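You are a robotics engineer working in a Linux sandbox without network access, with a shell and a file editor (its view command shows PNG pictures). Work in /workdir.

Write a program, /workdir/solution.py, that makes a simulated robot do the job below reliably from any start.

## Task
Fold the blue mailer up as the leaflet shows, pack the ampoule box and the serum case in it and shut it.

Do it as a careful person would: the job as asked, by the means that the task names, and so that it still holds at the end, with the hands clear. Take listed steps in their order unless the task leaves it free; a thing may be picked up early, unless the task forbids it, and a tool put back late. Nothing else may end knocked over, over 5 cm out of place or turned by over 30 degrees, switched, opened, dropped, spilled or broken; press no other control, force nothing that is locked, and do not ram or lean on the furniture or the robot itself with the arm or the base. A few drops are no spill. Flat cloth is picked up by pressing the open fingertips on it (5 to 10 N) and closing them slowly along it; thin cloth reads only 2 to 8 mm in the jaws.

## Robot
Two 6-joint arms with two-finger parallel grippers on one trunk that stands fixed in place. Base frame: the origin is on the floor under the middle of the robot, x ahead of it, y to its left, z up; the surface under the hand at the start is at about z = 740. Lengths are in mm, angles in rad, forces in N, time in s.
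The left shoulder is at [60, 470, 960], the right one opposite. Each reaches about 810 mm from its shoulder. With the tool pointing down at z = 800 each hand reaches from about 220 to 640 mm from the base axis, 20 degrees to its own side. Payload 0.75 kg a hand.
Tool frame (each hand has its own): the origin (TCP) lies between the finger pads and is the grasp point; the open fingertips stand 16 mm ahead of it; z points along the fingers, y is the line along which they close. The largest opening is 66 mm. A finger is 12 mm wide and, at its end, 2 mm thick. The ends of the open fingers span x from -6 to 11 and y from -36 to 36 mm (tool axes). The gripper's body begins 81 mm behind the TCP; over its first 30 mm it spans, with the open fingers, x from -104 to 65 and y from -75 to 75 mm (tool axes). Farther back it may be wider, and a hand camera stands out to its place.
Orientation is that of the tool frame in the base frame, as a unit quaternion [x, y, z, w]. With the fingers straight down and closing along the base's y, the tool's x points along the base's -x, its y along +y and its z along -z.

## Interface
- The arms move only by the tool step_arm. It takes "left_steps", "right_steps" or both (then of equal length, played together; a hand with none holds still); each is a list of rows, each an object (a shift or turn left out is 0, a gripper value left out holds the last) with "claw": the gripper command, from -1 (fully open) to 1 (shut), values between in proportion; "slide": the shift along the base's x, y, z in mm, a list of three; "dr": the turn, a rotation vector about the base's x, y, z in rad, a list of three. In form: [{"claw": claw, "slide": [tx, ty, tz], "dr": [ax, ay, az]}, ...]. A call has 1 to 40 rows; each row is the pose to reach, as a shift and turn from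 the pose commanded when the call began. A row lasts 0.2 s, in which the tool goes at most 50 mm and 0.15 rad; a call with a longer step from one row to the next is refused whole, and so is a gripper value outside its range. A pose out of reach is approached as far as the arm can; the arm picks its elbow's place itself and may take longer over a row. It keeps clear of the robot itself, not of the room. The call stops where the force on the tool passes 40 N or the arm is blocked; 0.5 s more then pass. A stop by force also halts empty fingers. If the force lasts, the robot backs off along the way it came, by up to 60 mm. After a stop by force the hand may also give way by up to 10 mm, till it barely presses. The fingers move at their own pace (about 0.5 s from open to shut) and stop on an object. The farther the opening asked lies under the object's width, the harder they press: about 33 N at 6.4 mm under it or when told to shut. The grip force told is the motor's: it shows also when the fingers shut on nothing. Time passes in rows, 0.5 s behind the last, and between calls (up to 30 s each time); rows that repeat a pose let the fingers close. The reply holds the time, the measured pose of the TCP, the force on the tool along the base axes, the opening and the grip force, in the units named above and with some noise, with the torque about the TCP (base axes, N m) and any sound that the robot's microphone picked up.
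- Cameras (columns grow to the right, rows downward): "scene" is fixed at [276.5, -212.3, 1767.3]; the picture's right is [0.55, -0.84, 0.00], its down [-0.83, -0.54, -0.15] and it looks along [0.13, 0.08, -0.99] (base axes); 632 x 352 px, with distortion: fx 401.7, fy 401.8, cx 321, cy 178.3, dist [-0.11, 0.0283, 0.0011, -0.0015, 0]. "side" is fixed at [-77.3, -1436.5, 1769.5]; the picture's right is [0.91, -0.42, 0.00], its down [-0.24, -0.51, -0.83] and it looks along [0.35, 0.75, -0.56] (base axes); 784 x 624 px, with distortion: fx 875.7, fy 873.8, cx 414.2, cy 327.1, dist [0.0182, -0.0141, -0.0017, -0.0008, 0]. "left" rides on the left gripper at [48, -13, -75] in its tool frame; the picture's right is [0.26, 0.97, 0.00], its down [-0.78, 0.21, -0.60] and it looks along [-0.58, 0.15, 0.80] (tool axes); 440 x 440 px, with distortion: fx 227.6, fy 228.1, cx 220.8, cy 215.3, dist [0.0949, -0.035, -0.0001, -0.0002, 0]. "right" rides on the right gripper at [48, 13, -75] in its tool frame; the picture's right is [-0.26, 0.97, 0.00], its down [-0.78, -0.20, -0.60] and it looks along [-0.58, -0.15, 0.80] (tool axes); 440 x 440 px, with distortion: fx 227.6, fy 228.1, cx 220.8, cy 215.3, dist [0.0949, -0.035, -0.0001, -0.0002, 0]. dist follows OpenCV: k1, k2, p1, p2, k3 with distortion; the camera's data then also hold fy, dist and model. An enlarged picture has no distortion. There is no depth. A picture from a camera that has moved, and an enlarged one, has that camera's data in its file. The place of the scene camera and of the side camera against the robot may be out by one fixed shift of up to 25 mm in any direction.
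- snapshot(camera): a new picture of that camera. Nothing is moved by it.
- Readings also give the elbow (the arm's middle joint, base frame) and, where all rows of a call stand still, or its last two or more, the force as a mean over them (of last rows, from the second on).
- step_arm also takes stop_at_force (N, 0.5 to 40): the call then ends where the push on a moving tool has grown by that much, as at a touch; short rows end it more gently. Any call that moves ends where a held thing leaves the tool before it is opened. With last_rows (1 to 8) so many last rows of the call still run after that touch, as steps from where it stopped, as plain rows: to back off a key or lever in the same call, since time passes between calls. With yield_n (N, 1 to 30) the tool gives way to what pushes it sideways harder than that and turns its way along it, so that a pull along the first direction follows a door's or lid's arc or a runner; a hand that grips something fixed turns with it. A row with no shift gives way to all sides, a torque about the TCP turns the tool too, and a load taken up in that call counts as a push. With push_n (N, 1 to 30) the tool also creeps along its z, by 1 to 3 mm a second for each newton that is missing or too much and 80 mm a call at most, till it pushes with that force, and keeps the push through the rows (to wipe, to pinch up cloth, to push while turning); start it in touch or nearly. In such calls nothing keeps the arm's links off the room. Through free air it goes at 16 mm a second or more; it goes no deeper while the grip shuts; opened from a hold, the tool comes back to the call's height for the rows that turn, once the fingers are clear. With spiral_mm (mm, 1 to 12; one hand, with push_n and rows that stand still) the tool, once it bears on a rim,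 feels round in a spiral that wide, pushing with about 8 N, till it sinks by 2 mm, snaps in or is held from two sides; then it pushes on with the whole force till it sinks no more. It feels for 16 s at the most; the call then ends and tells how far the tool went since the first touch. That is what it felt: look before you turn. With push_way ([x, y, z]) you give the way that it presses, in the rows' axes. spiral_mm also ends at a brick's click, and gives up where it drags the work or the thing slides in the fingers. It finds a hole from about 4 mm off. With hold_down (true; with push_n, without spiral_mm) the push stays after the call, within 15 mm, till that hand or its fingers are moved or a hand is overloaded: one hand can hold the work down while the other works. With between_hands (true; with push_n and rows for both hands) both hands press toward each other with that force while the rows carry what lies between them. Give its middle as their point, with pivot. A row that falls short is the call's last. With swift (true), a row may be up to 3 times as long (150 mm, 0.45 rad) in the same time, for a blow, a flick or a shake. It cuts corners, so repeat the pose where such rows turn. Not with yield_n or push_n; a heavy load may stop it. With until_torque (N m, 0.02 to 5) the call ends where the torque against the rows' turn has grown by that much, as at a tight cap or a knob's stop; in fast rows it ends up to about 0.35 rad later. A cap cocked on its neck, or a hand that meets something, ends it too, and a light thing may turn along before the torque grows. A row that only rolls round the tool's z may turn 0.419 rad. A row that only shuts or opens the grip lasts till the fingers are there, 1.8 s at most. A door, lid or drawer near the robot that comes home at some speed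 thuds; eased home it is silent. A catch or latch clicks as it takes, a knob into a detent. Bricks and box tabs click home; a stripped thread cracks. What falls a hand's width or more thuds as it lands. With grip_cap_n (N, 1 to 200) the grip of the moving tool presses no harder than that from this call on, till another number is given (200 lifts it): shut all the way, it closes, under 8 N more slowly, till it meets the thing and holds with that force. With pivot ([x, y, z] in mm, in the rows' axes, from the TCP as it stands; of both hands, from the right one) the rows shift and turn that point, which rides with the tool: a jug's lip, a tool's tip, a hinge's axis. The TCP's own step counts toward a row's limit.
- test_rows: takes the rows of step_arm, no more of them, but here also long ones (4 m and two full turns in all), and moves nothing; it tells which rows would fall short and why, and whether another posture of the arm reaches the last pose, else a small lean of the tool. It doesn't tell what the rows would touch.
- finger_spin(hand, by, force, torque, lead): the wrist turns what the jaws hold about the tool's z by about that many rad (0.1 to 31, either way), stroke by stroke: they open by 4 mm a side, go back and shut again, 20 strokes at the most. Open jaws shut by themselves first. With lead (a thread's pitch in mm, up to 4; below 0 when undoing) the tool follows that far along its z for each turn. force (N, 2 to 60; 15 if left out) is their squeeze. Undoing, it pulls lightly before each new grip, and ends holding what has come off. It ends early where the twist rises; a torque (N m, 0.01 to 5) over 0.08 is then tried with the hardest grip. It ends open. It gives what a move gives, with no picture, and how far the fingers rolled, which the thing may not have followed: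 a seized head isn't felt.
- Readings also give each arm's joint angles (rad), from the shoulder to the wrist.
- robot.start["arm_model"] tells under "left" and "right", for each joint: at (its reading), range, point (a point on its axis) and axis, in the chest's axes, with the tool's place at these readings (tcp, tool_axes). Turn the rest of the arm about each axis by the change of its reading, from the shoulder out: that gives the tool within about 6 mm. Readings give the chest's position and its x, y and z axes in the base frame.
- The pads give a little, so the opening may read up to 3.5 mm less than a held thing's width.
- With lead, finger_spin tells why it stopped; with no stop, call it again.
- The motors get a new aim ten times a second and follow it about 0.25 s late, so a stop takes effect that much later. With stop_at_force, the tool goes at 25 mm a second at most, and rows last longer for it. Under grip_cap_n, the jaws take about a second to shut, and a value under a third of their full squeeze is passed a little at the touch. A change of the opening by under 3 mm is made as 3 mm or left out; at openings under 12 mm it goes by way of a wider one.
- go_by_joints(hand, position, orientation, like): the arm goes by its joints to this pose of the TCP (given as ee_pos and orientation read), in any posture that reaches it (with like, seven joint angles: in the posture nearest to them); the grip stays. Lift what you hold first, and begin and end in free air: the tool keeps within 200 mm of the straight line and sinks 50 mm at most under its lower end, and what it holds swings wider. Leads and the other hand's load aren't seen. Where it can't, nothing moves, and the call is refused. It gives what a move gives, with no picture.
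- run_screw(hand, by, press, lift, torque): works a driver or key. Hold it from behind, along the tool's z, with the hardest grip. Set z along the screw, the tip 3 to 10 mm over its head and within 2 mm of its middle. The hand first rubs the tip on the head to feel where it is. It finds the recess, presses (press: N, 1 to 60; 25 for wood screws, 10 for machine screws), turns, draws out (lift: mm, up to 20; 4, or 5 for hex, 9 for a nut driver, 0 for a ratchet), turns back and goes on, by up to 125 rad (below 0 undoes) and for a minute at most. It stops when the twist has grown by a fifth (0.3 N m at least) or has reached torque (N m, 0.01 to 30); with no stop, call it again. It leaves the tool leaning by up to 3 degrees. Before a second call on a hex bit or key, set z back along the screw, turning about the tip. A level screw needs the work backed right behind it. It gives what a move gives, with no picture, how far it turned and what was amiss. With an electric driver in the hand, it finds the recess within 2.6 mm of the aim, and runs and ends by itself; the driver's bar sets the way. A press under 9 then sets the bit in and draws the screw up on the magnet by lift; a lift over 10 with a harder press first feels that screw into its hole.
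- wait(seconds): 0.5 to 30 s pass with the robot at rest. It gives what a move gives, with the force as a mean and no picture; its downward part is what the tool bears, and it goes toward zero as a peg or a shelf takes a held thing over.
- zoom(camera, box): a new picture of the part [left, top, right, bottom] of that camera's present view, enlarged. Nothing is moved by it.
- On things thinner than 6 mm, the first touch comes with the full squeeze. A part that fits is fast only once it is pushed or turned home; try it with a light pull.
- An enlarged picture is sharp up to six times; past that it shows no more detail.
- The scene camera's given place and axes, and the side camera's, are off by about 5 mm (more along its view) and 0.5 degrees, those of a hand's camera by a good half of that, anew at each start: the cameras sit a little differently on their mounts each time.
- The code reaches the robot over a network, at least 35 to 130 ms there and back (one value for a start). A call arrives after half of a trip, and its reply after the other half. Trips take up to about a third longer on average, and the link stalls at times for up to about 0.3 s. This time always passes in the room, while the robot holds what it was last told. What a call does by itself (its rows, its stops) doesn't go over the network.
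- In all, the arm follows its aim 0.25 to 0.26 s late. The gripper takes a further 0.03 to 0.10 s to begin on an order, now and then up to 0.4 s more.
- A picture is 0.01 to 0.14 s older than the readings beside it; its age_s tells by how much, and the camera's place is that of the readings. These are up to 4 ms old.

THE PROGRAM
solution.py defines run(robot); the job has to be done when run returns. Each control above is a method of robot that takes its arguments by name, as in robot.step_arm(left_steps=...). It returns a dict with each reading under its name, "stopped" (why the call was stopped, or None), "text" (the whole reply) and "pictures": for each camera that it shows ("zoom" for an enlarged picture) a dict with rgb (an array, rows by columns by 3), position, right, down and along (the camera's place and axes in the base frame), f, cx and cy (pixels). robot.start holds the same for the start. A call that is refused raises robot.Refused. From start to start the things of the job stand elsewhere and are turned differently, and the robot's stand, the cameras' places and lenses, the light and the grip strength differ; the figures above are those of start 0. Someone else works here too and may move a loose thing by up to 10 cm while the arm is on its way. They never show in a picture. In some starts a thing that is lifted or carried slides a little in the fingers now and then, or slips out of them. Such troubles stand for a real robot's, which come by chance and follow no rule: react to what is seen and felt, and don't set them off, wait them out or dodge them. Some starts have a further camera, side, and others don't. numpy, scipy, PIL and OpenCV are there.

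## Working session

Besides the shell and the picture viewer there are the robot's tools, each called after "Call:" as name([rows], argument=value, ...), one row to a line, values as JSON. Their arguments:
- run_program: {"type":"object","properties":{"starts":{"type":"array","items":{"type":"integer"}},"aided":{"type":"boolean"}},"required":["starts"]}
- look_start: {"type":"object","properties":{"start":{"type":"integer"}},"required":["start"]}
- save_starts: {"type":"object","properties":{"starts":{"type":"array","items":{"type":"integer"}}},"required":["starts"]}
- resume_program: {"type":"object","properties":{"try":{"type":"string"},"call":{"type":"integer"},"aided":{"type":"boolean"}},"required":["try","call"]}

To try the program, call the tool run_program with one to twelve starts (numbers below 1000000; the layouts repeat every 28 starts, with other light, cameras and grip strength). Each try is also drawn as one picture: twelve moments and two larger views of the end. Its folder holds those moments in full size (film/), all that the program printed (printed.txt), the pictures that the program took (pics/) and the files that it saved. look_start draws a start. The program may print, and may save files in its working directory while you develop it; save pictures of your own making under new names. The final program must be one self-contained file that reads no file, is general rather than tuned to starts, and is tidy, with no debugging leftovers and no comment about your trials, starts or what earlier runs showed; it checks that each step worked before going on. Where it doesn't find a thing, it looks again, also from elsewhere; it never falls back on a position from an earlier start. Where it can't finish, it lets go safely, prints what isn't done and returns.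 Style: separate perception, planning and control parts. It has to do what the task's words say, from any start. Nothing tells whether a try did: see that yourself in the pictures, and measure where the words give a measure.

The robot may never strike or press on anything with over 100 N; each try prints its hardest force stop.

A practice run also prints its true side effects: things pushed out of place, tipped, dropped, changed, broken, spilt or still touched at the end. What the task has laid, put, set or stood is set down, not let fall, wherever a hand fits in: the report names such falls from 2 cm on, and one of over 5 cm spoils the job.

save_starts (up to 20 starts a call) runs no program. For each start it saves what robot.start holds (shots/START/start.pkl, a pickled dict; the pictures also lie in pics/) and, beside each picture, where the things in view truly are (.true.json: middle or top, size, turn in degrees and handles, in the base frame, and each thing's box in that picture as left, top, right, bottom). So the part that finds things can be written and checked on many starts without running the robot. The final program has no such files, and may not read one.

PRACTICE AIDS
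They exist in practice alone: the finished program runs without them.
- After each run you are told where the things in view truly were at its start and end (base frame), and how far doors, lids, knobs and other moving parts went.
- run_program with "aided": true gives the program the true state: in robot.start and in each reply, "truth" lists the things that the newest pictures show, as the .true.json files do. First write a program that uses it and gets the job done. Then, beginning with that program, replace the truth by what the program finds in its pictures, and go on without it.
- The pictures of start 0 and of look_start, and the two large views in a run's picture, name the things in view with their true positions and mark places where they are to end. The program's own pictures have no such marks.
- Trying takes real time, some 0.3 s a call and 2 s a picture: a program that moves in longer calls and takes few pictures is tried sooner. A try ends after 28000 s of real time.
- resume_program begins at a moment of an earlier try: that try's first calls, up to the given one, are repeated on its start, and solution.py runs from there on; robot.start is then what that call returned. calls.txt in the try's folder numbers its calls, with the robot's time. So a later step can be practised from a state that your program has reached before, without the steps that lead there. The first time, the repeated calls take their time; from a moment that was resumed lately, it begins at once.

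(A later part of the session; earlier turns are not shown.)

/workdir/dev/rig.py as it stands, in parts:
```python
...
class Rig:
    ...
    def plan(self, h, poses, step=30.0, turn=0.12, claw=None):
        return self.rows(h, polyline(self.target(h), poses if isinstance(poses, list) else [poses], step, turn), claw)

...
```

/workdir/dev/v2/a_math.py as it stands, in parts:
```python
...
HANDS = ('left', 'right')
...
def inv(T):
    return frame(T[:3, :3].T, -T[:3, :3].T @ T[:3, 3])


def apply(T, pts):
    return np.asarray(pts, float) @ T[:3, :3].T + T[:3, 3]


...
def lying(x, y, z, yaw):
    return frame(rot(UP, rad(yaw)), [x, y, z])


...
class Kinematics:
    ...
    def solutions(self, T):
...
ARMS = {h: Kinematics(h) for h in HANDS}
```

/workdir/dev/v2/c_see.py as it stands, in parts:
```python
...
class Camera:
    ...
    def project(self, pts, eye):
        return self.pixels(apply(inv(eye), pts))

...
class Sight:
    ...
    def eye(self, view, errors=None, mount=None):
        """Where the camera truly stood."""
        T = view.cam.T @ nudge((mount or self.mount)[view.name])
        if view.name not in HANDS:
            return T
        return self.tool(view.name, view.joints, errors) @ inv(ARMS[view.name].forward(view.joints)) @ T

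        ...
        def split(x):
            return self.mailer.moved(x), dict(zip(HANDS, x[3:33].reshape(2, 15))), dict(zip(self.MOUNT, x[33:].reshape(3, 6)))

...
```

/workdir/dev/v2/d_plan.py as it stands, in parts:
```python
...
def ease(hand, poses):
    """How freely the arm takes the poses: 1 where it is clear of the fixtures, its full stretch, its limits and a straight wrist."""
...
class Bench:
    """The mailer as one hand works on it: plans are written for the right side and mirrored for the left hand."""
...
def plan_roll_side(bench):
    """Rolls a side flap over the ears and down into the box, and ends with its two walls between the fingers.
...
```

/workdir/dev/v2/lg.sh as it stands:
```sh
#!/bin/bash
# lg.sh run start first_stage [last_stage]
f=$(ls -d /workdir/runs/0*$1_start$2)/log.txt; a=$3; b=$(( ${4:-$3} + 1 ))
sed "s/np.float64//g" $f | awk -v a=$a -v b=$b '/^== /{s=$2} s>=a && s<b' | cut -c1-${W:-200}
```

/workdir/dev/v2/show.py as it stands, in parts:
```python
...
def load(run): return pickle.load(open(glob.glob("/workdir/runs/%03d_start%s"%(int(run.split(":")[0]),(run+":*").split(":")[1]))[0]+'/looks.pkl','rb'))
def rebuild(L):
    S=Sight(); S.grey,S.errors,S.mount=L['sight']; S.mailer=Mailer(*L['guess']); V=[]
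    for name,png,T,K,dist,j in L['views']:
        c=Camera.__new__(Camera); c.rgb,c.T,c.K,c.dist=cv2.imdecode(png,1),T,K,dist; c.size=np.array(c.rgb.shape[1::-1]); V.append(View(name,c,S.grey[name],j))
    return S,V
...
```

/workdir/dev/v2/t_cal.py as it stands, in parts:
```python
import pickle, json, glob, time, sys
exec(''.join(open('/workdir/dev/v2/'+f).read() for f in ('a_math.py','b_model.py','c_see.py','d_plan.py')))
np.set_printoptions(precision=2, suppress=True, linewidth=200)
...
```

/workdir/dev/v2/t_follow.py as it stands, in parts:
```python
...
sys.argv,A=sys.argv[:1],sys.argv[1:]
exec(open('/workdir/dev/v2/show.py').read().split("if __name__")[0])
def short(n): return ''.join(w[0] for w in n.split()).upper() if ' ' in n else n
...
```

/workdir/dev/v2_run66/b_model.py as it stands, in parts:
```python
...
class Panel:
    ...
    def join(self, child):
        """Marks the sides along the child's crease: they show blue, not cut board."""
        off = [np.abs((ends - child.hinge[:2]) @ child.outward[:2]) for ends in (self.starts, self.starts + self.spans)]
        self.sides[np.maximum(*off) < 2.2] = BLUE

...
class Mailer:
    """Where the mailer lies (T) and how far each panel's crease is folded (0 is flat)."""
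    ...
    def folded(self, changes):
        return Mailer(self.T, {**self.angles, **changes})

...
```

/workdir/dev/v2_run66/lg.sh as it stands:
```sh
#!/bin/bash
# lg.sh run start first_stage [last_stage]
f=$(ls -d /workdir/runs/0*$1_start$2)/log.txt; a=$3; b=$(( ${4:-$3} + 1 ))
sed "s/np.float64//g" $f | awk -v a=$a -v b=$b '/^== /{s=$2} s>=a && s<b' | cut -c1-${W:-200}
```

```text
truly, parts that move: blue mailer right lid wing turns from 90 (shut) to 0 (open) degrees: 0 at the start, -5.7 to 35.5 on the way, -2.4 at the end; blue mailer right back ear turns from 90 (shut) to 0 (open) degrees: 0 at the start, -0.8 to 141.1 on the way, 72.1 at the end; blue mailer lid turns from 90 (shut) to 0 (open) degrees: -0 at the start, -1.3 to 3.4 on the way, -0.8 at the end; blue mailer left front ear turns from 90 (shut) to 0 (open) degrees: -0 at the start, -0.5 to 152.8 on the way, 78.8 at the end; blue mailer tuck flap turns from 90 (shut) to 0 (open) degrees: -0 at the start, -0 to 0.2 on the way, 0.1 at the end; blue mailer left outer wall turns from 90 (shut) to 0 (open) degrees: -0 at the start, -1.7 to 9 on the way, 0 at the end; blue mailer left wall top turns from 90 (shut) to 0 (open) degrees: 0 at the start, -1.4 to 17.2 on the way, 3.1 at the end; blue mailer right inner wall turns from 90 (shut) to 0 (open) degrees: 0 at the start, 0 to 23.7 on the way, 8.3 at the end
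ing the right wall: the right hand cannot reach where it has to.
Not done: folding the right wall; folding the left wall; packing the ampoule box; packing the serum case; folding the lid's flaps; shutting the lid.
 646 WITHDRAW the right hand cannot reach where it has to
end call 651 t 1580 cpu 230

start 12: the program ran to its end; ended at 1660 s after 791 calls; force stops 5, the hardest at 44 N; side effects: none; picture: runs/069_start12/film.png
truly, at the start (base frame, mm): blue mailer middle [369.0, -140.0, 741.0], turned -109.0 degrees; ampoule box middle [396.0, 194.0, 749.0], turned -37.0 degrees; blue mailer inside top [373.0, -141.0, 743.0], turned -109.0 degrees; serum case middle [448.0, -485.0, 749.0], turned 6.0 degrees; blue mailer left front ear middle [325.0, -1.0, 741.0], turned to -0.0 degrees (shut 90.0, open 0.0); blue mailer left wall top middle [422.0, 9.0, 741.0], turned to 0.0 degrees (shut 90.0, open 0.0); blue mailer left outer wall middle [410.0, -23.0, 741.0], turned to -0.0 degrees (shut 90.0, open 0.0); blue mailer left inner wall middle [433.0, 40.0, 741.0], turned to 0.0 degrees (shut 90.0, open 0.0); blue mailer right wall top middle [316.0, -289.0, 741.0], turned to 0.0 degrees (shut 90.0, open 0.0); blue mailer right inner wall middle [305.0, -320.0, 741.0], turned to 0.0 degrees (shut 90.0, open 0.0); blue mailer right outer wall middle [328.0, -257.0, 741.0], turned to -0.0 degrees (shut 90.0, open 0.0); blue mailer right back ear middle [414.0, -279.0, 741.0], turned to 0.0 degrees (shut 90.0, open 0.0); blue mailer front wall middle [285.0, -110.0, 741.0], turned to 0.0 degrees (shut 90.0, open 0.0); blue mailer right front ear middle [247.0, -220.0, 741.0], turned to -0.0 degrees (shut 90.0, open 0.0); blue mailer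 left back ear middle [491.0, -60.0, 741.0], turned to 0.0 degrees (shut 90.0, open 0.0); blue mailer right lid wing middle [502.0, -298.0, 741.0], turned to 0.0 degrees (shut 90.0, open 0.0)
truly, at the end (base frame, mm): blue mailer middle [386.0, -79.0, 741.0], turned -90.0 degrees; ampoule box middle [392.0, -4.0, 769.0], turned -180.0 degrees; blue mailer inside top [390.0, -79.0, 743.0], turned -90.0 degrees; serum case middle [448.0, -485.0, 749.0], turned 6.0 degrees; scrap tray middle [360.0, 410.0, 755.0], turned -90.0 degrees; element middle [310.0, 555.0, 762.0], turned -90.0 degrees; clogged element middle [460.0, 560.0, 762.0], turned -90.0 degrees; blue mailer right lid wing middle [447.0, -183.0, 861.0], turned to -2.1 degrees (shut 90.0, open 0.0); blue mailer right wall top middle [387.0, -169.0, 802.0], turned to 93.2 degrees (shut 90.0, open 0.0); blue mailer right front ear middle [354.0, -169.0, 771.0], turned to 89.5 degrees (shut 90.0, open 0.0); blue mailer right outer wall middle [387.0, -172.0, 772.0], turned to 89.6 degrees (shut 90.0, open 0.0); blue mailer right inner wall middle [387.0, -165.0, 772.0], turned to 86.1 degrees (shut 90.0, open 0.0); blue mailer tuck flap middle [446.0, -79.0, 944.0], turned to 0.1 degrees (shut 90.0, open 0.0); blue mailer lid middle [446.0, -79.0, 860.0], turned to -0.0 degrees (shut 90.0, open 0.0); blue mailer front wall middle [327.0, -79.0, 772.0], turned to 89.6 degrees (shut 90.0, open 0.0); blue mailer left lid wing middle [445.0, 26.0, 861.0], turned to 0.1 degrees (shut 90.0, open 0.0)
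truly, parts that move: blue mailer left front ear turns from 90 (shut) to 0 (open) degrees: -0 at the start, -0.4 to 151.6 on the way, 89.5 at the end; blue mailer left wall top turns from 90 (shut) to 0 (open) degrees: 0 at the start, -1.3 to 99 on the way, 93.8 at the end; blue mailer left outer wall turns from 90 (shut) to 0 (open) degrees: -0 at the start, -2 to 90.5 on the way, 89.6 at the end; blue mailer left inner wall turns from 90 (shut) to 0 (open) degrees: 0 at the start, 0 to 109.2 on the way, 85.5 at the end; blue mailer right wall top turns from 90 (shut) to 0 (open) degrees: 0 at the start, 0 to 99.4 on the way, 93.2 at the end; blue mailer right inner wall turns from 90 (shut) to 0 (open) degrees: 0 at the start, 0 to 106.9 on the way, 86.1 at the end; blue mailer right outer wall turns from 90 (shut) to 0 (open) degrees: -0 at the start, -0.1 to 102.7 on the way, 89.6 at the end; blue mailer right back ear turns from 90 (shut) to 0 (open) degrees: 0 at the start, -1 to 144.3 on the way, 89.5 at the end
rom after the stop); the commanded pose is now the measured one.
Not done: packing the ampoule box; packing the serum case; folding the lid's flaps; shutting the lid.
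 789 WITHDRAW stopped in row 3 (left hand): the force on the tool passed its limit at 40 N (the readings
end call 791 t 1660 cpu 130
```

```bash
cd /workdir/dev/v2; cp -r /workdir/dev/v2 /workdir/dev/v2_run69; W=170 ./lg.sh 69 0 7 | head -34; W=170 ./lg.sh 69 7 7 | head -24
```

```text
== 7 folding the right wall (call 358, t 746)
 361 > left holds floor end
 368 look r v2 sh 0.92 0.75~0.7 at 380 -59 -85 err -3.6 0.3 0.6 RO=-0/? RI=14/13
 368 > right raise_side 
 378 look r v2 sh 0.96 0.91~0.6 at 380 -58 -85 err -4.0 0.3 0.5 RO=51/49 RI=14/17
 381 > right holds floor middle
 388 look l v2 sh 0.94 0.91~0.7 0.92~0.3 at 381 -56 -86 err -3.1 0.8 0.5 front=55/55 back=50/48
 388 > left cinch 
 400 look r v2 sh 0.88 0.88~0.3 0.78~0.2 0.93~0.5 0.95~0.6 at 381 -55 -86 err -3.7 1.6 0.4 front=86/86 back=88/89 RW=13/13 RO=36/? RI=17/16
 400 > right bend_wing ((-23.145016851762705),)
 410 look r v2 sh 0.92 0.94~0.5 0.79~0.2 0.96~0.5 0.94~0.8 at 382 -55 -85 err -3.9 2.0 0.6 front=87/86 back=88/89 RW=-2/-2 RO=35/? RI=19/16
 410 > right rolls
 410 > right roll_side 
 410 WITHDRAW the right hand cannot reach where it has to
 418 look r v2 sh 0.97 at 383 -56 -85 err -4.4 0.7 0.6
 419 > right holds floor middle
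 426 look l v2 sh 0.96 0.96~0.7 0.93~0.3 at 385 -54 -85 err -3.3 1.1 0.5 front=68/67 back=60/60
 426 > left cinch 
 437 look r v2 sh 0.90 0.90~0.3 0.82~0.2 0.92~0.3 0.95~0.5 at 385 -54 -86 err -3.3 1.5 0.4 front=81/80 back=91/92 *LBE=103/109 RW=-2/-2 RO=34/? RI=18/16
 437 > left trims from opening 19.8
 440 look r v2 sh 0.89 0.89~0.5 0.80~0.3 0.94~0.5 0.94~0.8 at 385 -54 -86 err -3.4 0.6 0.4 front=83/82 back=87/88 RW=-2/-2 RO=34/? RI=18/16
 440 > left trims from opening 19.8
 443 look r v2 sh 0.87 0.89~0.5 0.79~0.2 0.94~0.5 0.95~0.8 at 385 -54 -86 err -3.4 1.3 0.4 front=86/86 back=85/86 RW=-1/-2 RO=34/? RI=16/16
 443 > right rolls
 443 > right roll_side 
 443 WITHDRAW the right hand cannot reach where it has to
 451 look r v2 sh 0.97 at 384 -55 -86 err -4.3 -0.1 0.4
 452 > right holds floor middle
 459 look l v2 sh 0.96 0.96~0.6 0.92~0.3 at 386 -53 -86 err -3.4 1.6 0.4 front=68/67 back=60/60
 459 > left cinch 
 471 look r v2 sh 0.89 0.86~0.3 0.87~0.2 0.94~0.3 0.95~0.5 at 386 -53 -86 err -3.2 2.3 0.3 front=82/82 back=91/92 *LBE=102/111 RW=-2/-2 RO=34/? RI=18/16
 471 > left trims from opening 19.6
 474 look r v2 sh 0.86 0.90~0.5 0.71~0.2 0.94~0.5 0.95~0.9 at 386 -53 -86 err -3.2 2.0 0.3 front=85/84 back=86/87 RW=-1/-2 RO=34/? RI=18/16
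 474 > right rolls
== 7 folding the right wall (call 359, t 764)
 362 > left holds floor end
 369 look r v2 sh 0.94 0.91~0.7 at 384 -60 -89 err 5.5 4.6 0.4 RO=-0/? RI=14/13
 369 > right raise_side 
 379 look r v2 sh 0.93 0.89~0.6 at 383 -60 -89 err 5.1 4.2 0.4 RO=50/50 RI=16/16
 382 > right holds floor middle
 389 look l v2 sh 0.90 0.91~0.5 0.93~0.4 at 383 -59 -88 err 5.8 4.3 0.6 front=57/57 back=52/50 *RI=22/16
 389 > left cinch 
 403 look r v3 sh 0.89 0.90~0.6 0.85~0.3 0.93~0.4 0.71~0.6 at 383 -58 -89 err 5.0 4.8 0.4 front=77/76 back=92/92 *LBE=100/115 RW=16/16 RO=44/? RI=16/16
 406 > right holds floor middle
 413 look l v2 sh 0.93 0.95~0.5 0.96~0.4 at 383 -59 -88 err 5.4 4.2 0.5 front=70/69 back=62/62
 413 > left cinch 
 427 look r v3 sh 0.91 0.91~0.6 0.87~0.3 0.97~0.3 0.75~0.5 at 383 -58 -89 err 5.4 4.7 0.4 front=71/70 back=92/92 *LBE=100/115 RW=15/16 RO=37/? RI=16/16
 430 > right holds floor middle
 437 look l v2 sh 0.93 0.96~0.5 0.94~0.4 at 384 -57 -88 err 5.3 4.7 0.5 front=69/68 back=61/60
 437 > left cinch 
 451 look r v3 sh 0.92 0.92~0.6 0.88~0.2 0.95~0.4 0.72~0.6 at 385 -57 -89 err 5.8 5.3 0.4 front=86/86 back=92/92 *LFE=100/110 RW=15/16 RO=35/? RI=18/16
 451 > right bend_wing ((-25.420808484540068),)
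 463 look r v3 sh 0.90 0.91~0.5 0.86~0.2 0.95~0.4 0.73~0.4 at 385 -56 -89 err 5.2 5.5 0.5 front=86/86 back=92/92 *LFE=101/111 RW=-3/-3 RO=35/? RI=18/16
 463 > left trims from opening 19.7
 471 look r v4 sh 0.95 0.94~0.4 0.97~0.2 0.93~0.3 0.78~0.6 at 385 -56 -89 err 5.3 5.8 0.5 front=87/87 back=87/87 RW=-2/-3 RO=36/? RI=17/16
 471 > right rolls
 471 > right roll_side 
 471 WITHDRAW the right hand cannot reach where it has to
```

```bash
cd /workdir/dev/v2; cat > t_reach.py <<'E'
exec(''.join(open('/workdir/dev/v2/'+f).read() for f in ('a_math.py','b_model.py','c_see.py','d_plan.py')))
np.set_printoptions(precision=2, suppress=True, linewidth=200)
for hand in HANDS:
  for outer,upper in ((30,15),(35,17),(45,17),(45,35),(48,100)):
    m=Mailer(lying(383,-56,740,-87)).folded({'back':88,'front':87,hand+' outer':outer,hand+' top':upper*.65,hand+' inner':upper*.35})
    try: plan=plan_roll_side(Bench(hand,m))
    except Exception as e: print(hand,outer,upper,repr(e)); continue
    print(hand,outer,upper,[np.round([min(ease(hand,[T]),1) for T in s.poses[:4]],1).tolist() for s in plan], apply(inv(m.T),plan[0].poses[0][:3,3]), ARMS[hand].solutions(plan[0].poses[0])[:1])
E
python3 t_reach.py; for r in 066 069; do for d in /workdir/runs/${r}_*; do echo -n "$(basename $d): "; grep -a -A1 "cinch\|trims\|rolls" $d/log.txt | sed 's/.*> \(left\|right\) \(cinch\|trims\|rolls\).*/\2/; s/.*front=\([0-9\/?]*\) back=\([0-9\/?]*\).*/[\1 \2]/' | grep -v "^--\|>\|STOP\|call" | sed 's/[0-9]*\///g' | tr '\n' ' ' | cut -c1-330; echo; done; done; diff <(sed -n '/^def plan_cinch/,/^def walls_ready/p' ../v2_run66/d_plan.py) <(sed -n '/^def plan_cinch/,/^def walls_ready/p' d_plan.py)
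```

```text
left 30 15 [[0.2], [1.0, 0.9], [1.0, 1.0, 1.0, 1.0], [1.0, 1.0, 1.0, 1.0]] [-322.12  -25.15   65.95] [array([ 0.66,  0.2 ,  2.32, -0.15,  0.35, -2.31])]
left 35 17 [[0.9], [1.0, 1.0], [1.0, 1.0, 1.0, 1.0], [1.0, 1.0, 1.0, 1.0]] [-312.29  -25.15   86.96] [array([ 0.69,  0.16,  2.28, -0.14,  0.43, -2.3 ])]
left 45 17 [[1.0], [1.0, 1.0], [1.0, 1.0, 1.0, 1.0], [1.0, 1.0, 1.0, 1.0]] [-295.63  -25.15  112.6 ] [array([ 0.73,  0.12,  2.21, -0.13,  0.54, -2.28])]
left 45 35 [[1.0], [1.0, 1.0], [1.0, 1.0, 1.0, 1.0], [1.0, 1.0, 1.0, 1.0]] [-277.33  -25.15  133.08] [array([ 0.77,  0.1 ,  2.14, -0.14,  0.63, -2.24])]
left 48 100 [[1.0], [1.0, 1.0], [1.0, 1.0, 1.0, 1.0], [1.0, 1.0, 1.0, 1.0]] [-180.47  -28.29  140.7 ] [array([ 0.88,  0.23,  1.97,  0.02,  0.54, -2.27])]
right 30 15 [[0.1], [0.7, 0.7], [0.7, 1.0, 1.0, 1.0], [1.0, 1.0, 1.0, 1.0]] [322.12 -25.15  65.95] [array([0.22, 0.16, 2.39, 0.29, 0.34, 3.03])]
right 35 17 [[-9.0], [1.0, 0.9], [0.9, 1.0, 1.0, 1.0], [1.0, 1.0, 1.0, 1.0]] [312.29 -25.15  86.96] [array([ 0.26,  0.1 ,  2.37,  0.22,  0.42, -3.14])]
right 45 17 [[0.3], [1.0, 1.0], [1.0, 1.0, 1.0, 1.0], [1.0, 1.0, 1.0, 1.0]] [295.63 -25.15 112.6 ] [array([ 0.32,  0.03,  2.33,  0.15,  0.51, -3.01])]
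right 45 35 [[1.0], [1.0, 1.0], [1.0, 1.0, 1.0, 1.0], [1.0, 1.0, 1.0, 1.0]] [277.33 -25.15 133.08] [array([ 0.38, -0.  ,  2.28,  0.1 ,  0.59, -2.91])]
right 48 100 [[0.7], [1.0, 1.0], [0.9, 0.9, 0.9, 0.9], [1.0, 1.0, 1.0, 1.0]] [180.47 -28.29 140.7 ] [array([ 0.56,  0.06,  2.2 ,  0.35,  0.53, -2.94])]
066_start0: cinch [89 85] trims [88 85] trims [88 84] trims [87 84] trims [88 83] trims [90 83] trims [90 83] trims [89 82] trims [92 61] 

066_start2: cinch [88 89] rolls [89 90] rolls 

066_start5: cinch [89 86] rolls rolls 

066_start6: cinch [89 88] trims [89 88] rolls rolls 

066_start7: cinch [88 87] rolls [90 88] trims [92 88] trims [91 88] trims [89 87] trims [89 86] trims [89 86] rolls [92 89] cinch [76 92] cinch [90 87] 

066_start9: cinch [89 87] rolls rolls 

069_start0: cinch [86 89] rolls cinch [80 92] trims [82 88] trims [86 86] rolls cinch [82 92] trims [84 87] rolls cinch [83 92] trims [85 87] rolls cinch [79 92] trims [81 88] trims [84 87] rolls cinch [84 92] trims [86 87] rolls cinch [79 92] 

069_start1: 
069_start10: cinch [87 92] trims [86 88] rolls cinch [72 92] cinch [70 92] cinch [71 92] cinch [69 92] cinch [71 92] cinch [76 92] cinch [74 92] cinch [74 92] cinch [71 92] cinch [74 92] cinch [81 92] trims [83 88] 

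069_start11: cinch [91 90] trims [87 90] rolls cinch [75 92] cinch [71 92] cinch [77 92] cinch [81 92] trims [84 87] rolls cinch [77 92] cinch [79 92] trims [81 87] trims [84 87] rolls cinch [78 92] trims [80 87] trims [83 87] 

069_start12: cinch [90 91] trims [87 90] rolls rolls 

069_start2: cinch [90 89] trims [88 90] rolls rolls 

069_start3: cinch [88 90] rolls rolls 

069_start4: cinch [73 92] cinch [71 92] cinch [69 92] cinch [70 92] cinch [72 92] cinch [72 92] cinch [70 92] cinch [70 92] cinch [69 92] cinch [70 92] cinch [68 92] cinch [70 92] cinch [70 92] cinch [71 92] cinch [70 92] 

069_start5: cinch [90 86] trims [88 90] rolls rolls 

069_start6: cinch [88 91] trims [85 89] rolls rolls 

069_start7: cinch [76 92] cinch [70 92] cinch [86 92] trims [87 87] rolls cinch [70 92] cinch [72 92] cinch [73 92] cinch [74 92] cinch [76 92] cinch [73 92] cinch [72 92] cinch [71 92] cinch [72 92] cinch [76 92] 

069_start8: cinch [90 91] trims [86 90] rolls rolls 

3,10d2
<     def corner(wall, angle, ear):
<         return bench.on(wall + ' ear', [134.8, 108.9 if wall == 'back' else -108.9, 1.5], {wall: angle, wall + ' ear': ear})
< 
<     def across(rear, fore):
<         opening, y = min(OPEN, np.linalg.norm(rear - fore) - 5), unit(rear - fore)
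<         R = axes(np.cross(y, np.cross(pointing(180, 70.5, 0)[:, 2], y)), -y)
<         return bench.pose(R, rear - R @ [14.4, -2.5, -25], -opening / 2), opening
< 
12,13c4,5
<     fore = corner('front', front, front_ear)
<     spanned = next((a for a in np.arange(back, 95) if np.linalg.norm(corner('back', a, back_ear) - fore) < 71), 95)
---
>     fore = ear_edge(bench, 'front', front, front_ear)
>     spanned = next((a for a in np.arange(back, 95) if np.linalg.norm(ear_edge(bench, 'back', a, back_ear) - fore) < 71), 95)
16c8
<         rear, way = corner('back', angle, back_ear) + UP * up, fore - corner('back', spanned, back_ear)
---
>         rear, way = ear_edge(bench, 'back', angle, back_ear) + UP * up, fore - ear_edge(bench, 'back', spanned, back_ear)
18c10
<         return across(rear, rear + unit(way) * 71)[0]
---
>         return across(bench, rear, rear + unit(way) * 71)[0]
20,21c12,13
<     closing = [across(corner('back', a, b), corner('front', c, d))
<                for a, b, c, d in dense([(spanned, back_ear, front, front_ear), (95, 100, 90, 100)], 8)[1:]]
---
>     closing = [across(bench, ear_edge(bench, 'back', a, b), ear_edge(bench, 'front', c, d))
>                for a, b, c, d in dense([(spanned, back_ear, front, front_ear), (96, 100, 89, 100)], 8)[1:]]
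29c21
< def walls_ready(bench):
---
> def walls_ready(bench, leeway):
```

```bash
cd /workdir/dev/v2; W=170 ./lg.sh 69 4 7 | head -14;  grep -a "cinch" /workdir/runs/069_start4/strokes.txt | head -10 | cut -c1-150; grep -a "cinch" /workdir/runs/069_start3/strokes.txt | head -5 | cut -c1-150;  W=170 ./lg.sh 69 3 7 | sed -n 7,9p; cat show.py
```

```text
== 7 folding the right wall (call 345, t 740)
 348 > left holds floor end
 355 look r v2 sh 0.87 0.72~0.7 at 375 -54 -87 err -1.6 2.5 0.6 RO=-1/? RI=14/12
 355 > right raise_side 
 365 look r v2 sh 0.91 0.85~0.6 at 375 -54 -87 err -2.1 1.8 0.5 RO=52/50 RI=13/16
 368 > right holds floor middle
 375 look l v2 sh 0.95 0.93~0.7 0.93~0.4 at 375 -52 -88 err -2.7 2.2 0.5 front=55/55 back=49/48
 375 > left cinch 
 387 look r v2 sh 0.81 0.81~0.7 0.71~0.3 0.91~0.5 0.88~0.9 at 378 -50 -87 err -1.4 3.7 0.5 front=74/73 back=91/92 RW=19/19 RO=43/? RI=18/15
 390 > right holds floor middle
 397 look l v2 sh 0.94 0.92~0.7 0.95~0.3 at 378 -51 -87 err -2.4 1.9 0.8 front=68/68 back=61/61 *RBE=87/73
 397 > left cinch 
 409 look r v2 sh 0.86 0.84~0.6 0.76~0.3 0.94~0.5 0.88~0.8 at 379 -51 -87 err -1.3 3.4 0.6 front=72/71 back=91/92 RW=19/19 RO=38/? RI=17/15
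 412 > right holds floor middle
377 l cinch/work 0 tcp [-88.9  23.7  92.8] off [-1.1 -1.1 -3.1] F [-6.  -5.6  3.6] op 65.8 other 20
378 l cinch/work 1 tcp [-87.8  23.2  81.7] off [2.1 0.3 3.2] F [0.6 0.8 5.9] op 65.5 other 19
379 l cinch/work 2 tcp [-84.8 -14.2  80.8] off [ 5.3  0.  10.3] F [-0.7 -1.8 10.9] op 63.8 other 19
380 l cinch/work 3 tcp [-85.5 -21.4  71.7] off [ 6.3 -2.2 11.5] F [1.3 0.6 9.4] op 64.4 other 21
381 l cinch/work 4 tcp [-64.6  -6.3  62.8] off [12.3  0.9 26.8] F [ 2.5  0.5 21.7] op 21.0 other 19
382 r cinch/release 0 tcp [ 32.1 -23.1 137.7] off [-2.6  0.4 -0.5] F [ 1.  -0.5 -4.5] op 43.7 other 22
399 l cinch/work 0 tcp [-87.7   9.9  91.3] off [-0.5 -0.9 -2.3] F [-5.5 -6.1  4. ] op 66.1 other 22
400 l cinch/work 1 tcp [-87.6   8.8  80.6] off [ 1.8 -0.2  4.4] F [-2.4 -1.2  8.1] op 65.8 other 21
401 l cinch/work 2 tcp [-86.9  -0.   80.9] off [2.6 2.1 6.6] F [2.6 3.5 6.5] op 65.2 other 22
402 l cinch/work 3 tcp [-86.7  -3.8  73.7] off [ 4.7  2.5 10.6] F [ 3.9  2.7 10.5] op 65.5 other 21
370 l cinch/work 0 tcp [-86.3  24.   93.7] off [-0.2  0.8 -2.4] F [-4.5 -5.   3.9] op 66.0 other 22
371 l cinch/work 1 tcp [-86.4  22.2  83.8] off [1.9 0.9 5.4] F [0.5 2.2 7.5] op 65.8 other 21
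372 l cinch/work 2 tcp [-84.4 -15.9  81.4] off [ 4.  -2.6 10.3] F [-0.4 -1.8 11.3] op 64.7 other 20
373 l cinch/work 3 tcp [-85.  -20.4  73.3] off [ 5.2 -2.1 12.9] F [ 0.2 -3.1  9.8] op 64.9 other 21
374 l cinch/work 4 tcp [-63.8  -6.9  64.8] off [13.1  0.5 29.5] F [-1.9 -5.3 23.2] op 19.4 other 21
 368 look l v2 sh 0.92 0.94~0.7 0.93~0.4 at 382 -58 -88 err 3.1 -2.1 -0.1 front=56/56 back=51/50
 368 > left cinch 
 380 look r v2 sh 0.89 0.88~0.4 0.81~0.3 0.94~0.5 0.90~0.7 at 383 -58 -88 err 3.1 -1.6 -0.3 front=88/88 back=89/90 *LBE=103/109 RW=12/12 RO=40/? RI=23/21
"""show.py run call [call..] : the logged views of the looks nearest to those calls, with the fitted model's borders"""
import pickle,glob,sys
exec(''.join(open('/workdir/dev/v2/'+f).read() for f in ('a_math.py','b_model.py','c_see.py')))
def load(run): return pickle.load(open(glob.glob("/workdir/runs/%03d_start%s"%(int(run.split(":")[0]),(run+":*").split(":")[1]))[0]+'/looks.pkl','rb'))
def rebuild(L):
    S=Sight(); S.grey,S.errors,S.mount=L['sight']; S.mailer=Mailer(*L['guess']); V=[]
    for name,png,T,K,dist,j in L['views']:
        c=Camera.__new__(Camera); c.rgb,c.T,c.K,c.dist=cv2.imdecode(png,1),T,K,dist; c.size=np.array(c.rgb.shape[1::-1]); V.append(View(name,c,S.grey[name],j))
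    return S,V
if __name__=='__main__':
    LL=load(sys.argv[1]); ims=[]
    for n in map(int,sys.argv[2:]):
        L=min(LL[::-1],key=lambda L:abs(L['n']-n)); S,V=rebuild(L)
        for v in V:
            im=np.ascontiguousarray(v.rgb.clip(0,255).astype(np.uint8)[:,:,::-1]); k=440/im.shape[0]; im=cv2.resize(im,None,fx=k,fy=k,interpolation=cv2.INTER_AREA)
            if 'fit' in L:
                for p in v.borders(Mailer(*L['fit']),S.eye(v))[2][::2]: cv2.circle(im,tuple(int(x) for x in np.round(p*k)),1,(0,0,255),-1)
            x=max(0,(im.shape[1]-480)//2); im=im[:,x:x+480]; im=np.pad(im,((0,0),(0,480-im.shape[1]),(0,0))); cv2.putText(im,str(L['n']),(5,20),0,.6,(0,255,255),2); ims.append(im)
    W=3 if len(ims)>4 else 2; ims+=[0*ims[0]]*(-len(ims)%W)
    cv2.imwrite('/workdir/tmp/a.png',np.vstack([np.hstack(ims[i:i+W]) for i in range(0,len(ims),W)]))
```

```bash
cd /workdir/dev/v2; cat > crop.py <<'E'
"""crop.py run:start:call ... : scene view of that look round the left/right ears, enlarged"""
exec(open('/workdir/dev/v2/show.py').read().split("if __name__")[0])
ims=[]
for a in sys.argv[2:]:
    r,s,n=a.split(':'); L=min(load(r+':'+s)[::-1],key=lambda L:abs(L['n']-int(n))); S,V=rebuild(L); m=Mailer(*L['fit']); col=[]
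    for v in V[:2]:
        c=apply(m.T,eval(sys.argv[1])); e=S.eye(v); p=v.cam.project(np.array([c,c+e[:3,0]*95]),e); w=np.linalg.norm(p[1]-p[0]); k=200/w
        im=cv2.warpAffine(v.rgb.clip(0,255).astype(np.uint8)[:,:,::-1],np.array([[k,0,200-k*p[0,0]],[0,k,200-k*p[0,1]]]),(400,400),flags=cv2.INTER_CUBIC)
        cv2.putText(im,a,(5,20),0,.6,(0,255,255),2); col.append(im)
    ims.append(np.vstack(col))
cv2.imwrite('/workdir/tmp/a.png',np.hstack(ims))
E
python3 crop.py "[-70,0,50]" 69:4:387 69:4:409 69:3:380 69:7:403
```

```text
(no output)
```

View /workdir/tmp/a.png

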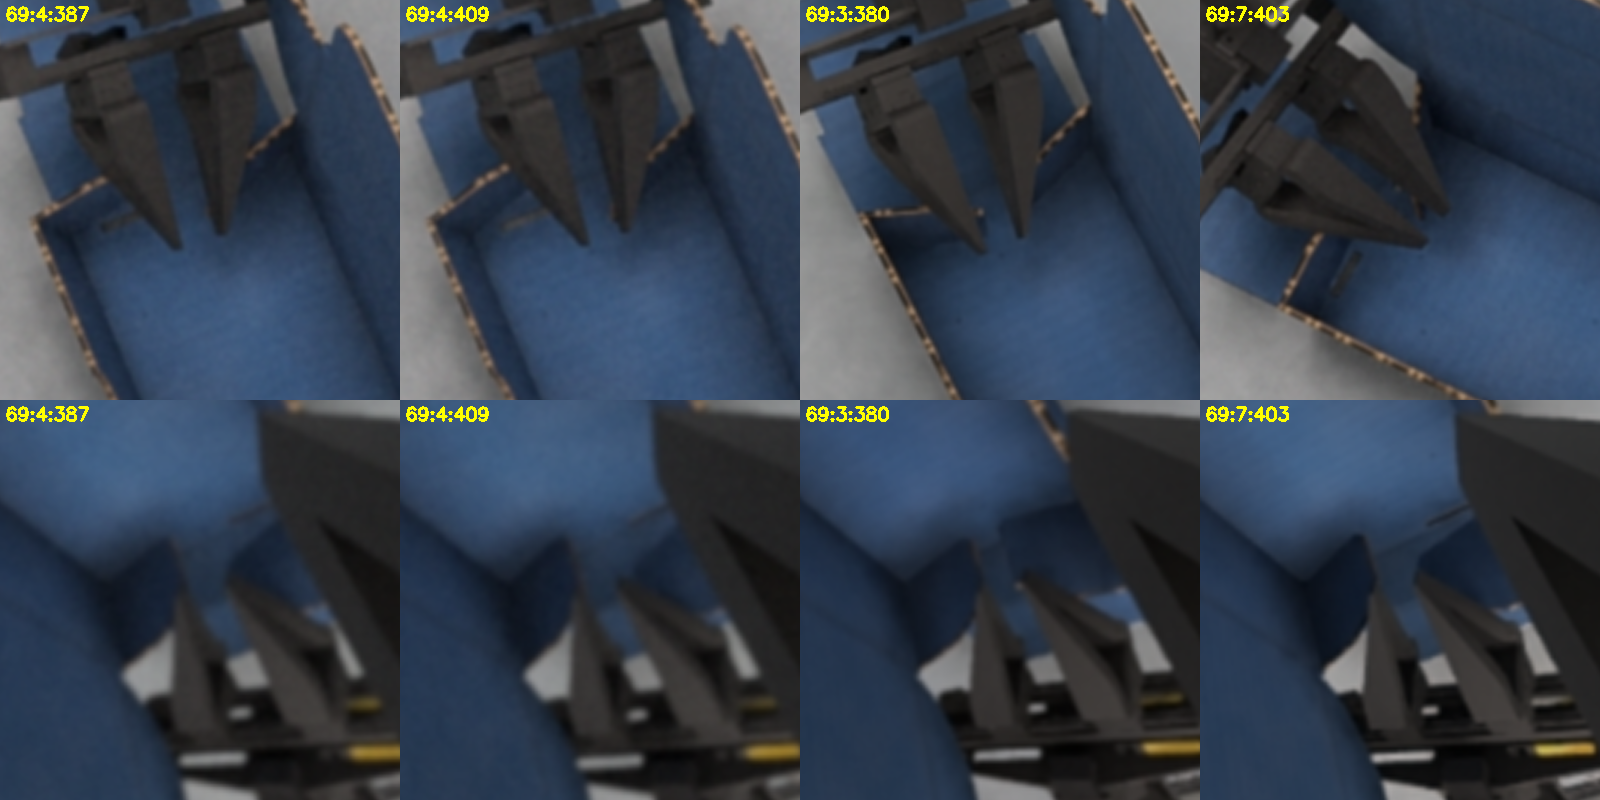

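```bash
cd /workdir/dev/v2; sed -n 1,45p b_model.py | cut -c1-190; W=170 ./lg.sh 69 1 3 6 | cut -c1-150 | tail -42
```

```text
TABLE_Z = 740.0
BOARD = 3.0
BLUE, CUT, CLEAR = 0, 1, 2


def cross2(a, b):
    return a[..., 0] * b[..., 1] - a[..., 1] * b[..., 0]


class Panel:
    """One stiff panel of the blank, in the flat blank's frame: X to the right, Y towards the lid, Z up."""

    def __init__(self, parent, hinge, outward, outline, holes=()):
        self.parent, self.outward = parent, np.array([*outward, 0.0])
        self.hinge = np.array([*hinge, BOARD / 2])
        self.axis = np.cross(self.outward, UP)
        rings = [np.array(ring, float) for ring in (outline, *holes)]
        self.outline = np.column_stack([rings[0], np.full(len(outline), BOARD / 2)])
        self.low, self.high = np.append(rings[0].min(0), 0), np.append(rings[0].max(0), BOARD)
        self.starts = np.vstack(rings)
        self.spans = np.vstack([np.roll(ring, -1, 0) - ring for ring in rings])
        self.sides = np.full(len(self.starts), CUT)
        self.corner = self.low[:2] - 2
        self.mask = np.zeros((np.ptp(rings[0], axis=0)[::-1] * 4 + 16).astype(int), np.uint8)
        for k, ring in enumerate(rings):
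            cv2.fillPoly(self.mask, [np.round(((ring - self.corner) * 4 - 0.5) * 16).astype(np.int32)], int(k == 0), shift=4)
        self.away = cv2.distanceTransform(1 - self.mask, cv2.DIST_L2, 5) / 4
        points, tangents = [], []
        for start, span in zip(self.starts, self.spans):
            n = int(np.linalg.norm(span) / 4)
            for t, z in itertools.product((np.arange(n) + 0.5) / max(n, 1), (0.0, BOARD)):
                points.append([*(start + t * span), z])
                tangents.append([*unit(span), 0.0])
        self.points, self.tangents = np.array(points), np.array(tangents)

    def join(self, child):
        """Marks the sides along the child's crease: they show blue, not cut board."""
        off = [np.abs((ends - child.hinge[:2]) @ child.outward[:2]) for ends in (self.starts, self.starts + self.spans)]
        self.sides[np.maximum(*off) < 2.2] = BLUE

    def cell(self, pts):
        at = (pts[:, :2] - self.corner) * 4
        return at, np.clip(at, 0, np.array(self.mask.shape[::-1]) - 1).astype(int)

 237 > right pry ('front',)
 252 look r v2 sh 0.91 0.84~0.7 at 380 -66 -88 err -0.0 3.4 -0.2 front=16/16
 252 > right front 
 262 look r v2 sh 0.92 0.88~0.4 at 381 -65 -88 err -0.3 3.2 0.3 front=67/67
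== 5 folding the back wall (call 263, t 524)
 266 > left holds inner wall
 275 look r v3 sh 0.93 0.94~0.7 0.77~0.6 at 380 -65 -87 err -0.5 3.2 0.5 back=34/33 RW=14/15
 275 > right back (142,)
 285 look r v2 sh 0.97 0.98~0.6 0.91~0.8 at 379 -65 -88 err -1.3 2.7 0.3 back=62/? RW=15/16
== 6 folding the ears in (call 286, t 590)
 289 > left holds floor middle
 296 look r v2 sh 0.97 0.99~0.7 0.85~0.9 at 378 -64 -88 err -0.9 3.2 0.3 back=61/60 RBE=0/-1
 296 > right ear ('back',)
 303 look r v2 sh 0.96 0.97~0.9 0.86~0.5 at 378 -64 -88 err -1.0 2.6 0.3 back=48/47 RBE=73/73
 306 look r v2 sh 0.89 0.80~0.5 0.86~0.6 at 378 -64 -88 err -1.2 3.1 0.3 front=66/67 RFE=-0/-0
 306 > right ear ('front',)
 313 look r v2 sh 0.94 0.93~0.4 0.88~0.6 at 378 -64 -88 err -1.2 3.3 0.3 front=56/55 RFE=71/73
 316 > right holds floor middle
 323 look l v2 sh 0.96 0.98~0.7 0.94~0.9 at 378 -62 -87 err 0.2 3.8 0.5 back=48/47 LBE=-1/-0
 323 > left ear ('back',)
 330 look l v2 sh 0.96 0.98~0.5 0.92~0.5 at 373 -61 -85 err -0.5 4.2 0.4 back=61/61 LBE=26/26
 330 > left ear ('back',)
 337 look l v2 sh 0.94 0.95~0.8 0.93~0.5 at 373 -61 -85 err -0.5 3.7 0.3 back=50/50 LBE=74/76
 340 look l v2 sh 0.93 0.93~0.5 0.90~0.6 at 372 -61 -85 err -1.1 4.1 0.2 front=57/55 LFE=-0/-0
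 340 > left ear ('front',)
 347 look l v2 sh 0.92 0.90~0.4 0.91~0.7 at 371 -62 -85 err -1.6 3.3 0.2 front=57/55 LFE=-0/-0
 347 > left ear ('front',)
 354 look l v2 sh 0.91 0.91~0.5 0.84~0.9 at 372 -63 -85 err -1.3 2.4 0.2 front=56/55 LFE=-0/-0
 354 > left ear ('front',)
 361 look l v2 sh 0.91 0.92~0.5 0.88~0.9 at 372 -63 -85 err -1.2 2.3 0.2 front=56/55 LFE=-0/-0
 361 > left ear ('front',)
 368 look l v2 sh 0.90 0.93~0.5 0.90~0.9 at 372 -63 -85 err -1.4 2.1 0.2 front=56/55 LFE=0/-0
 368 > left ear ('front',)
 375 look l v2 sh 0.91 0.93~0.5 0.91~0.9 at 372 -63 -85 err -1.2 2.1 0.2 front=56/55 LFE=0/-0
 375 > left ear ('front',)
 382 look l v2 sh 0.91 0.93~0.5 0.91~0.8 at 372 -63 -85 err -1.0 2.0 0.2 front=56/55 LFE=0/-0
 382 > left ear ('front',)
 389 look l v2 sh 0.91 0.94~0.5 0.90~1.0 at 372 -63 -85 err -1.0 1.8 0.2 front=56/55 LFE=0/-0
Stopped while folding the ears in: it did not come out right.
Not done: folding the ears in; folding the right wall; folding the left wall; packing the ampoule box; packing the serum case; folding the lid's flaps
 389 WITHDRAW it did not come out right
end call 394 t 871 cpu 59
```

```bash
cd /workdir/dev/v2; grep -n "ear" b_model.py | cut -c1-230; grep -a "^3[0-4][0-9] " /workdir/runs/069_start1/strokes.txt | grep -v hold | cut -c1-130; echo; n=$(grep -a "left ear ('front" /workdir/runs/069_start3/log.txt | head -1 | cut -d' ' -f2); grep -a "^\($((n+1))\|$((n+2))\|$((n+3))\|$((n+4))\) " /workdir/runs/069_start3/strokes.txt | cut -c1-130; for d in /workdir/runs/069_*; do echo -n "$(basename $d): "; grep -a -A1 " ear (" $d/log.txt | grep -ao "[LR][BF]E=[-0-9/]*$" | tr '\n' ' '; echo; done; python3 - <<'E'
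import pickle,numpy as np
np.set_printoptions(precision=3,suppress=True,linewidth=200)
for s in (1,3,4,7):
    L=pickle.load(open(f'/workdir/runs/069_start{s}/looks.pkl','rb'))[3]; print(s,L['sight'][1]['left'],L['sight'][2]['left'][:3])
E
```

```text
74:    ear = [(90, 62.6), (143, 62.9), (145.9, 65.9), (145.9, 102.6), (121.5, 116.6), (90, 118.7)]
85:        panels[hand + ' front ear'] = Panel('front', (s * 89.8, 0), (s, 0), flip(ear, s, -1))
86:        panels[hand + ' back ear'] = Panel('back', (s * 89.8, 0), (s, 0), flip(ear, s))
152:            nearer = t < depth[which]
153:            kind[which[nearer]], depth[which[nearer]] = met[nearer], t[nearer]
171:        """The same block, with its frame turned the way that is nearer to the other's."""
300 r fold/work 2 tcp [183.   37.   98.7] off [-0.5 -0.5 -2.5] F [-1.4  7.7 -5.8] op 0.0 other 23
308 r fold/work 0 tcp [133.9 -93.4  45.8] off [ 0.1  2.  -2. ] F [ 3.3 -4.6  4.5] op 0.0 other 23
309 r fold/work 1 tcp [ 76.4 -51.2  45.2] off [ 1.2 -0.1 -1.4] F [ 3.  -5.9  4. ] op 0.0 other 22
310 r fold/work 2 tcp [182.5 -35.2 100.2] off [-1.3  0.5  0.7] F [-1.9  7.1 -5.6] op 0.0 other 22
315 l release_both/release 0 tcp [-31.2 -21.5 134.3] off [-0.7 -0.4 -7.4] F [-1.8 -0.4 -4.4] op 44.5 other 5
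325 l fold/work 0 tcp [-136.7  105.9   34.4] off [-2.9  2.7  0. ] F [-7.1 -6.4  5.6] op 0.0 other 20
326 l fold/work 1 tcp [-87.8  78.6  42.9] off [-12.5  15.3  -3.3] F [-19.9  -4.1   6.1] op 0.0 other 23
327 l fold/work 2 tcp [-182.3   48.   101.4] off [ 1.3  0.  -1.9] F [ 4.8  6.2 -4.6] op 0.0 other 23
332 l fold/work 0 tcp [-132.7   97.5   44.8] off [1.1 0.2 0.7] F [-5.1 -4.7  4.3] op 0.0 other 21
333 l fold/work 1 tcp [-74.8  52.5  46.4] off [ 0.6 -2.7 -0.5] F [-7.3 -5.1  5.2] op 0.0 other 21
334 l fold/work 2 tcp [-182.3   36.4   99.5] off [ 1.2 -0.8 -1.6] F [ 5.6  5.9 -5.7] op 0.0 other 22
342 l fold/work 0 tcp [-171.3  -98.9   62.6] off [-37.5   1.8  21.3] F [-5.  -4.1  3.9] op 0.0 other 22
343 l fold/work 1 tcp [-171.1  -99.    62.3] off [-95.9 -42.   15.4] F [-5.9 -4.2  3.3] op 0.0 other 22
344 l fold/work 2 tcp [-278.8  -73.7  131.6] off [-95.  -30.3  29.6] F [ 4.9  5.3 -3.8] op 0.0 other 22
349 l fold/work 0 tcp [-245.9 -117.6  119.4] off [-112.   -16.9   78.2] F [-5.4 -2.3  3.1] op 0.0 other 22

332 l fold/work 0 tcp [-134.7 -100.    41.7] off [-0.9  0.2 -0.3] F [-4.6 -2.7  4.3] op 0.0 other 22
333 l fold/work 1 tcp [-75.7 -55.2  46.2] off [-0.6  1.2 -0.7] F [-4.1 -4.2  3.5] op 0.0 other 22
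334 l fold/work 2 tcp [-183.1  -44.7  101.3] off [ 0.7 -2.1 -0.6] F [ 3.5  4.3 -5.4] op 0.0 other 21
069_start0: RBE=71/72 RFE=71/72 LBE=76/77 LFE=76/75 
069_start1: RBE=73/73 RFE=71/73 LBE=26/26 LBE=74/76 LFE=-0/-0 LFE=-0/-0 LFE=-0/-0 LFE=0/-0 LFE=0/-0 LFE=0/-0 LFE=0/-0 
069_start10: RBE=72/73 RFE=73/74 LFE=73/74 
069_start11: RBE=72/72 RFE=70/73 LBE=28/28 LBE=72/74 LFE=79/79 
069_start12: RBE=73/74 RFE=72/74 LBE=77/78 LFE=79/78 
069_start2: RBE=70/70 RFE=71/72 LBE=75/76 LFE=77/77 
069_start3: RBE=72/73 RFE=73/74 LBE=78/79 LFE=77/77 
069_start4: RBE=72/73 RFE=73/75 LBE=77/78 LFE=73/74 
069_start5: RBE=72/72 RFE=71/72 LBE=77/78 LFE=77/77 
069_start6: RBE=73/74 RFE=75/76 LBE=74/76 LFE=77/76 
069_start7: RBE=76/76 RFE=70/72 LBE=79/80 LFE=79/78 
069_start8: RBE=73/73 RFE=72/75 LFE=75/77 
1 [-0.001 -0.009  0.005  0.007  0.003  0.079  0.012  0.001 -0.001 -0.002 -0.003 -0.003 -0.982  4.228  3.743] [ 2.326  1.921 -0.889]
3 [-0.004 -0.004  0.006  0.012 -0.022 -0.072  0.007  0.006  0.004  0.     0.    -0.001 -0.987 -1.46   1.915] [-4.157 -1.387 -0.633]
4 [-0.005  0.001  0.002 -0.012  0.045 -0.001  0.001  0.006  0.004 -0.002 -0.001  0.001  1.773 -0.42   1.031] [ 2.442 -0.866  2.407]
7 [-0.003 -0.003  0.001 -0.016  0.004  0.089  0.007  0.006  0.004 -0.001  0.001  0.     1.202  1.583  1.417] [ 1.118 -1.607 -5.525]
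```

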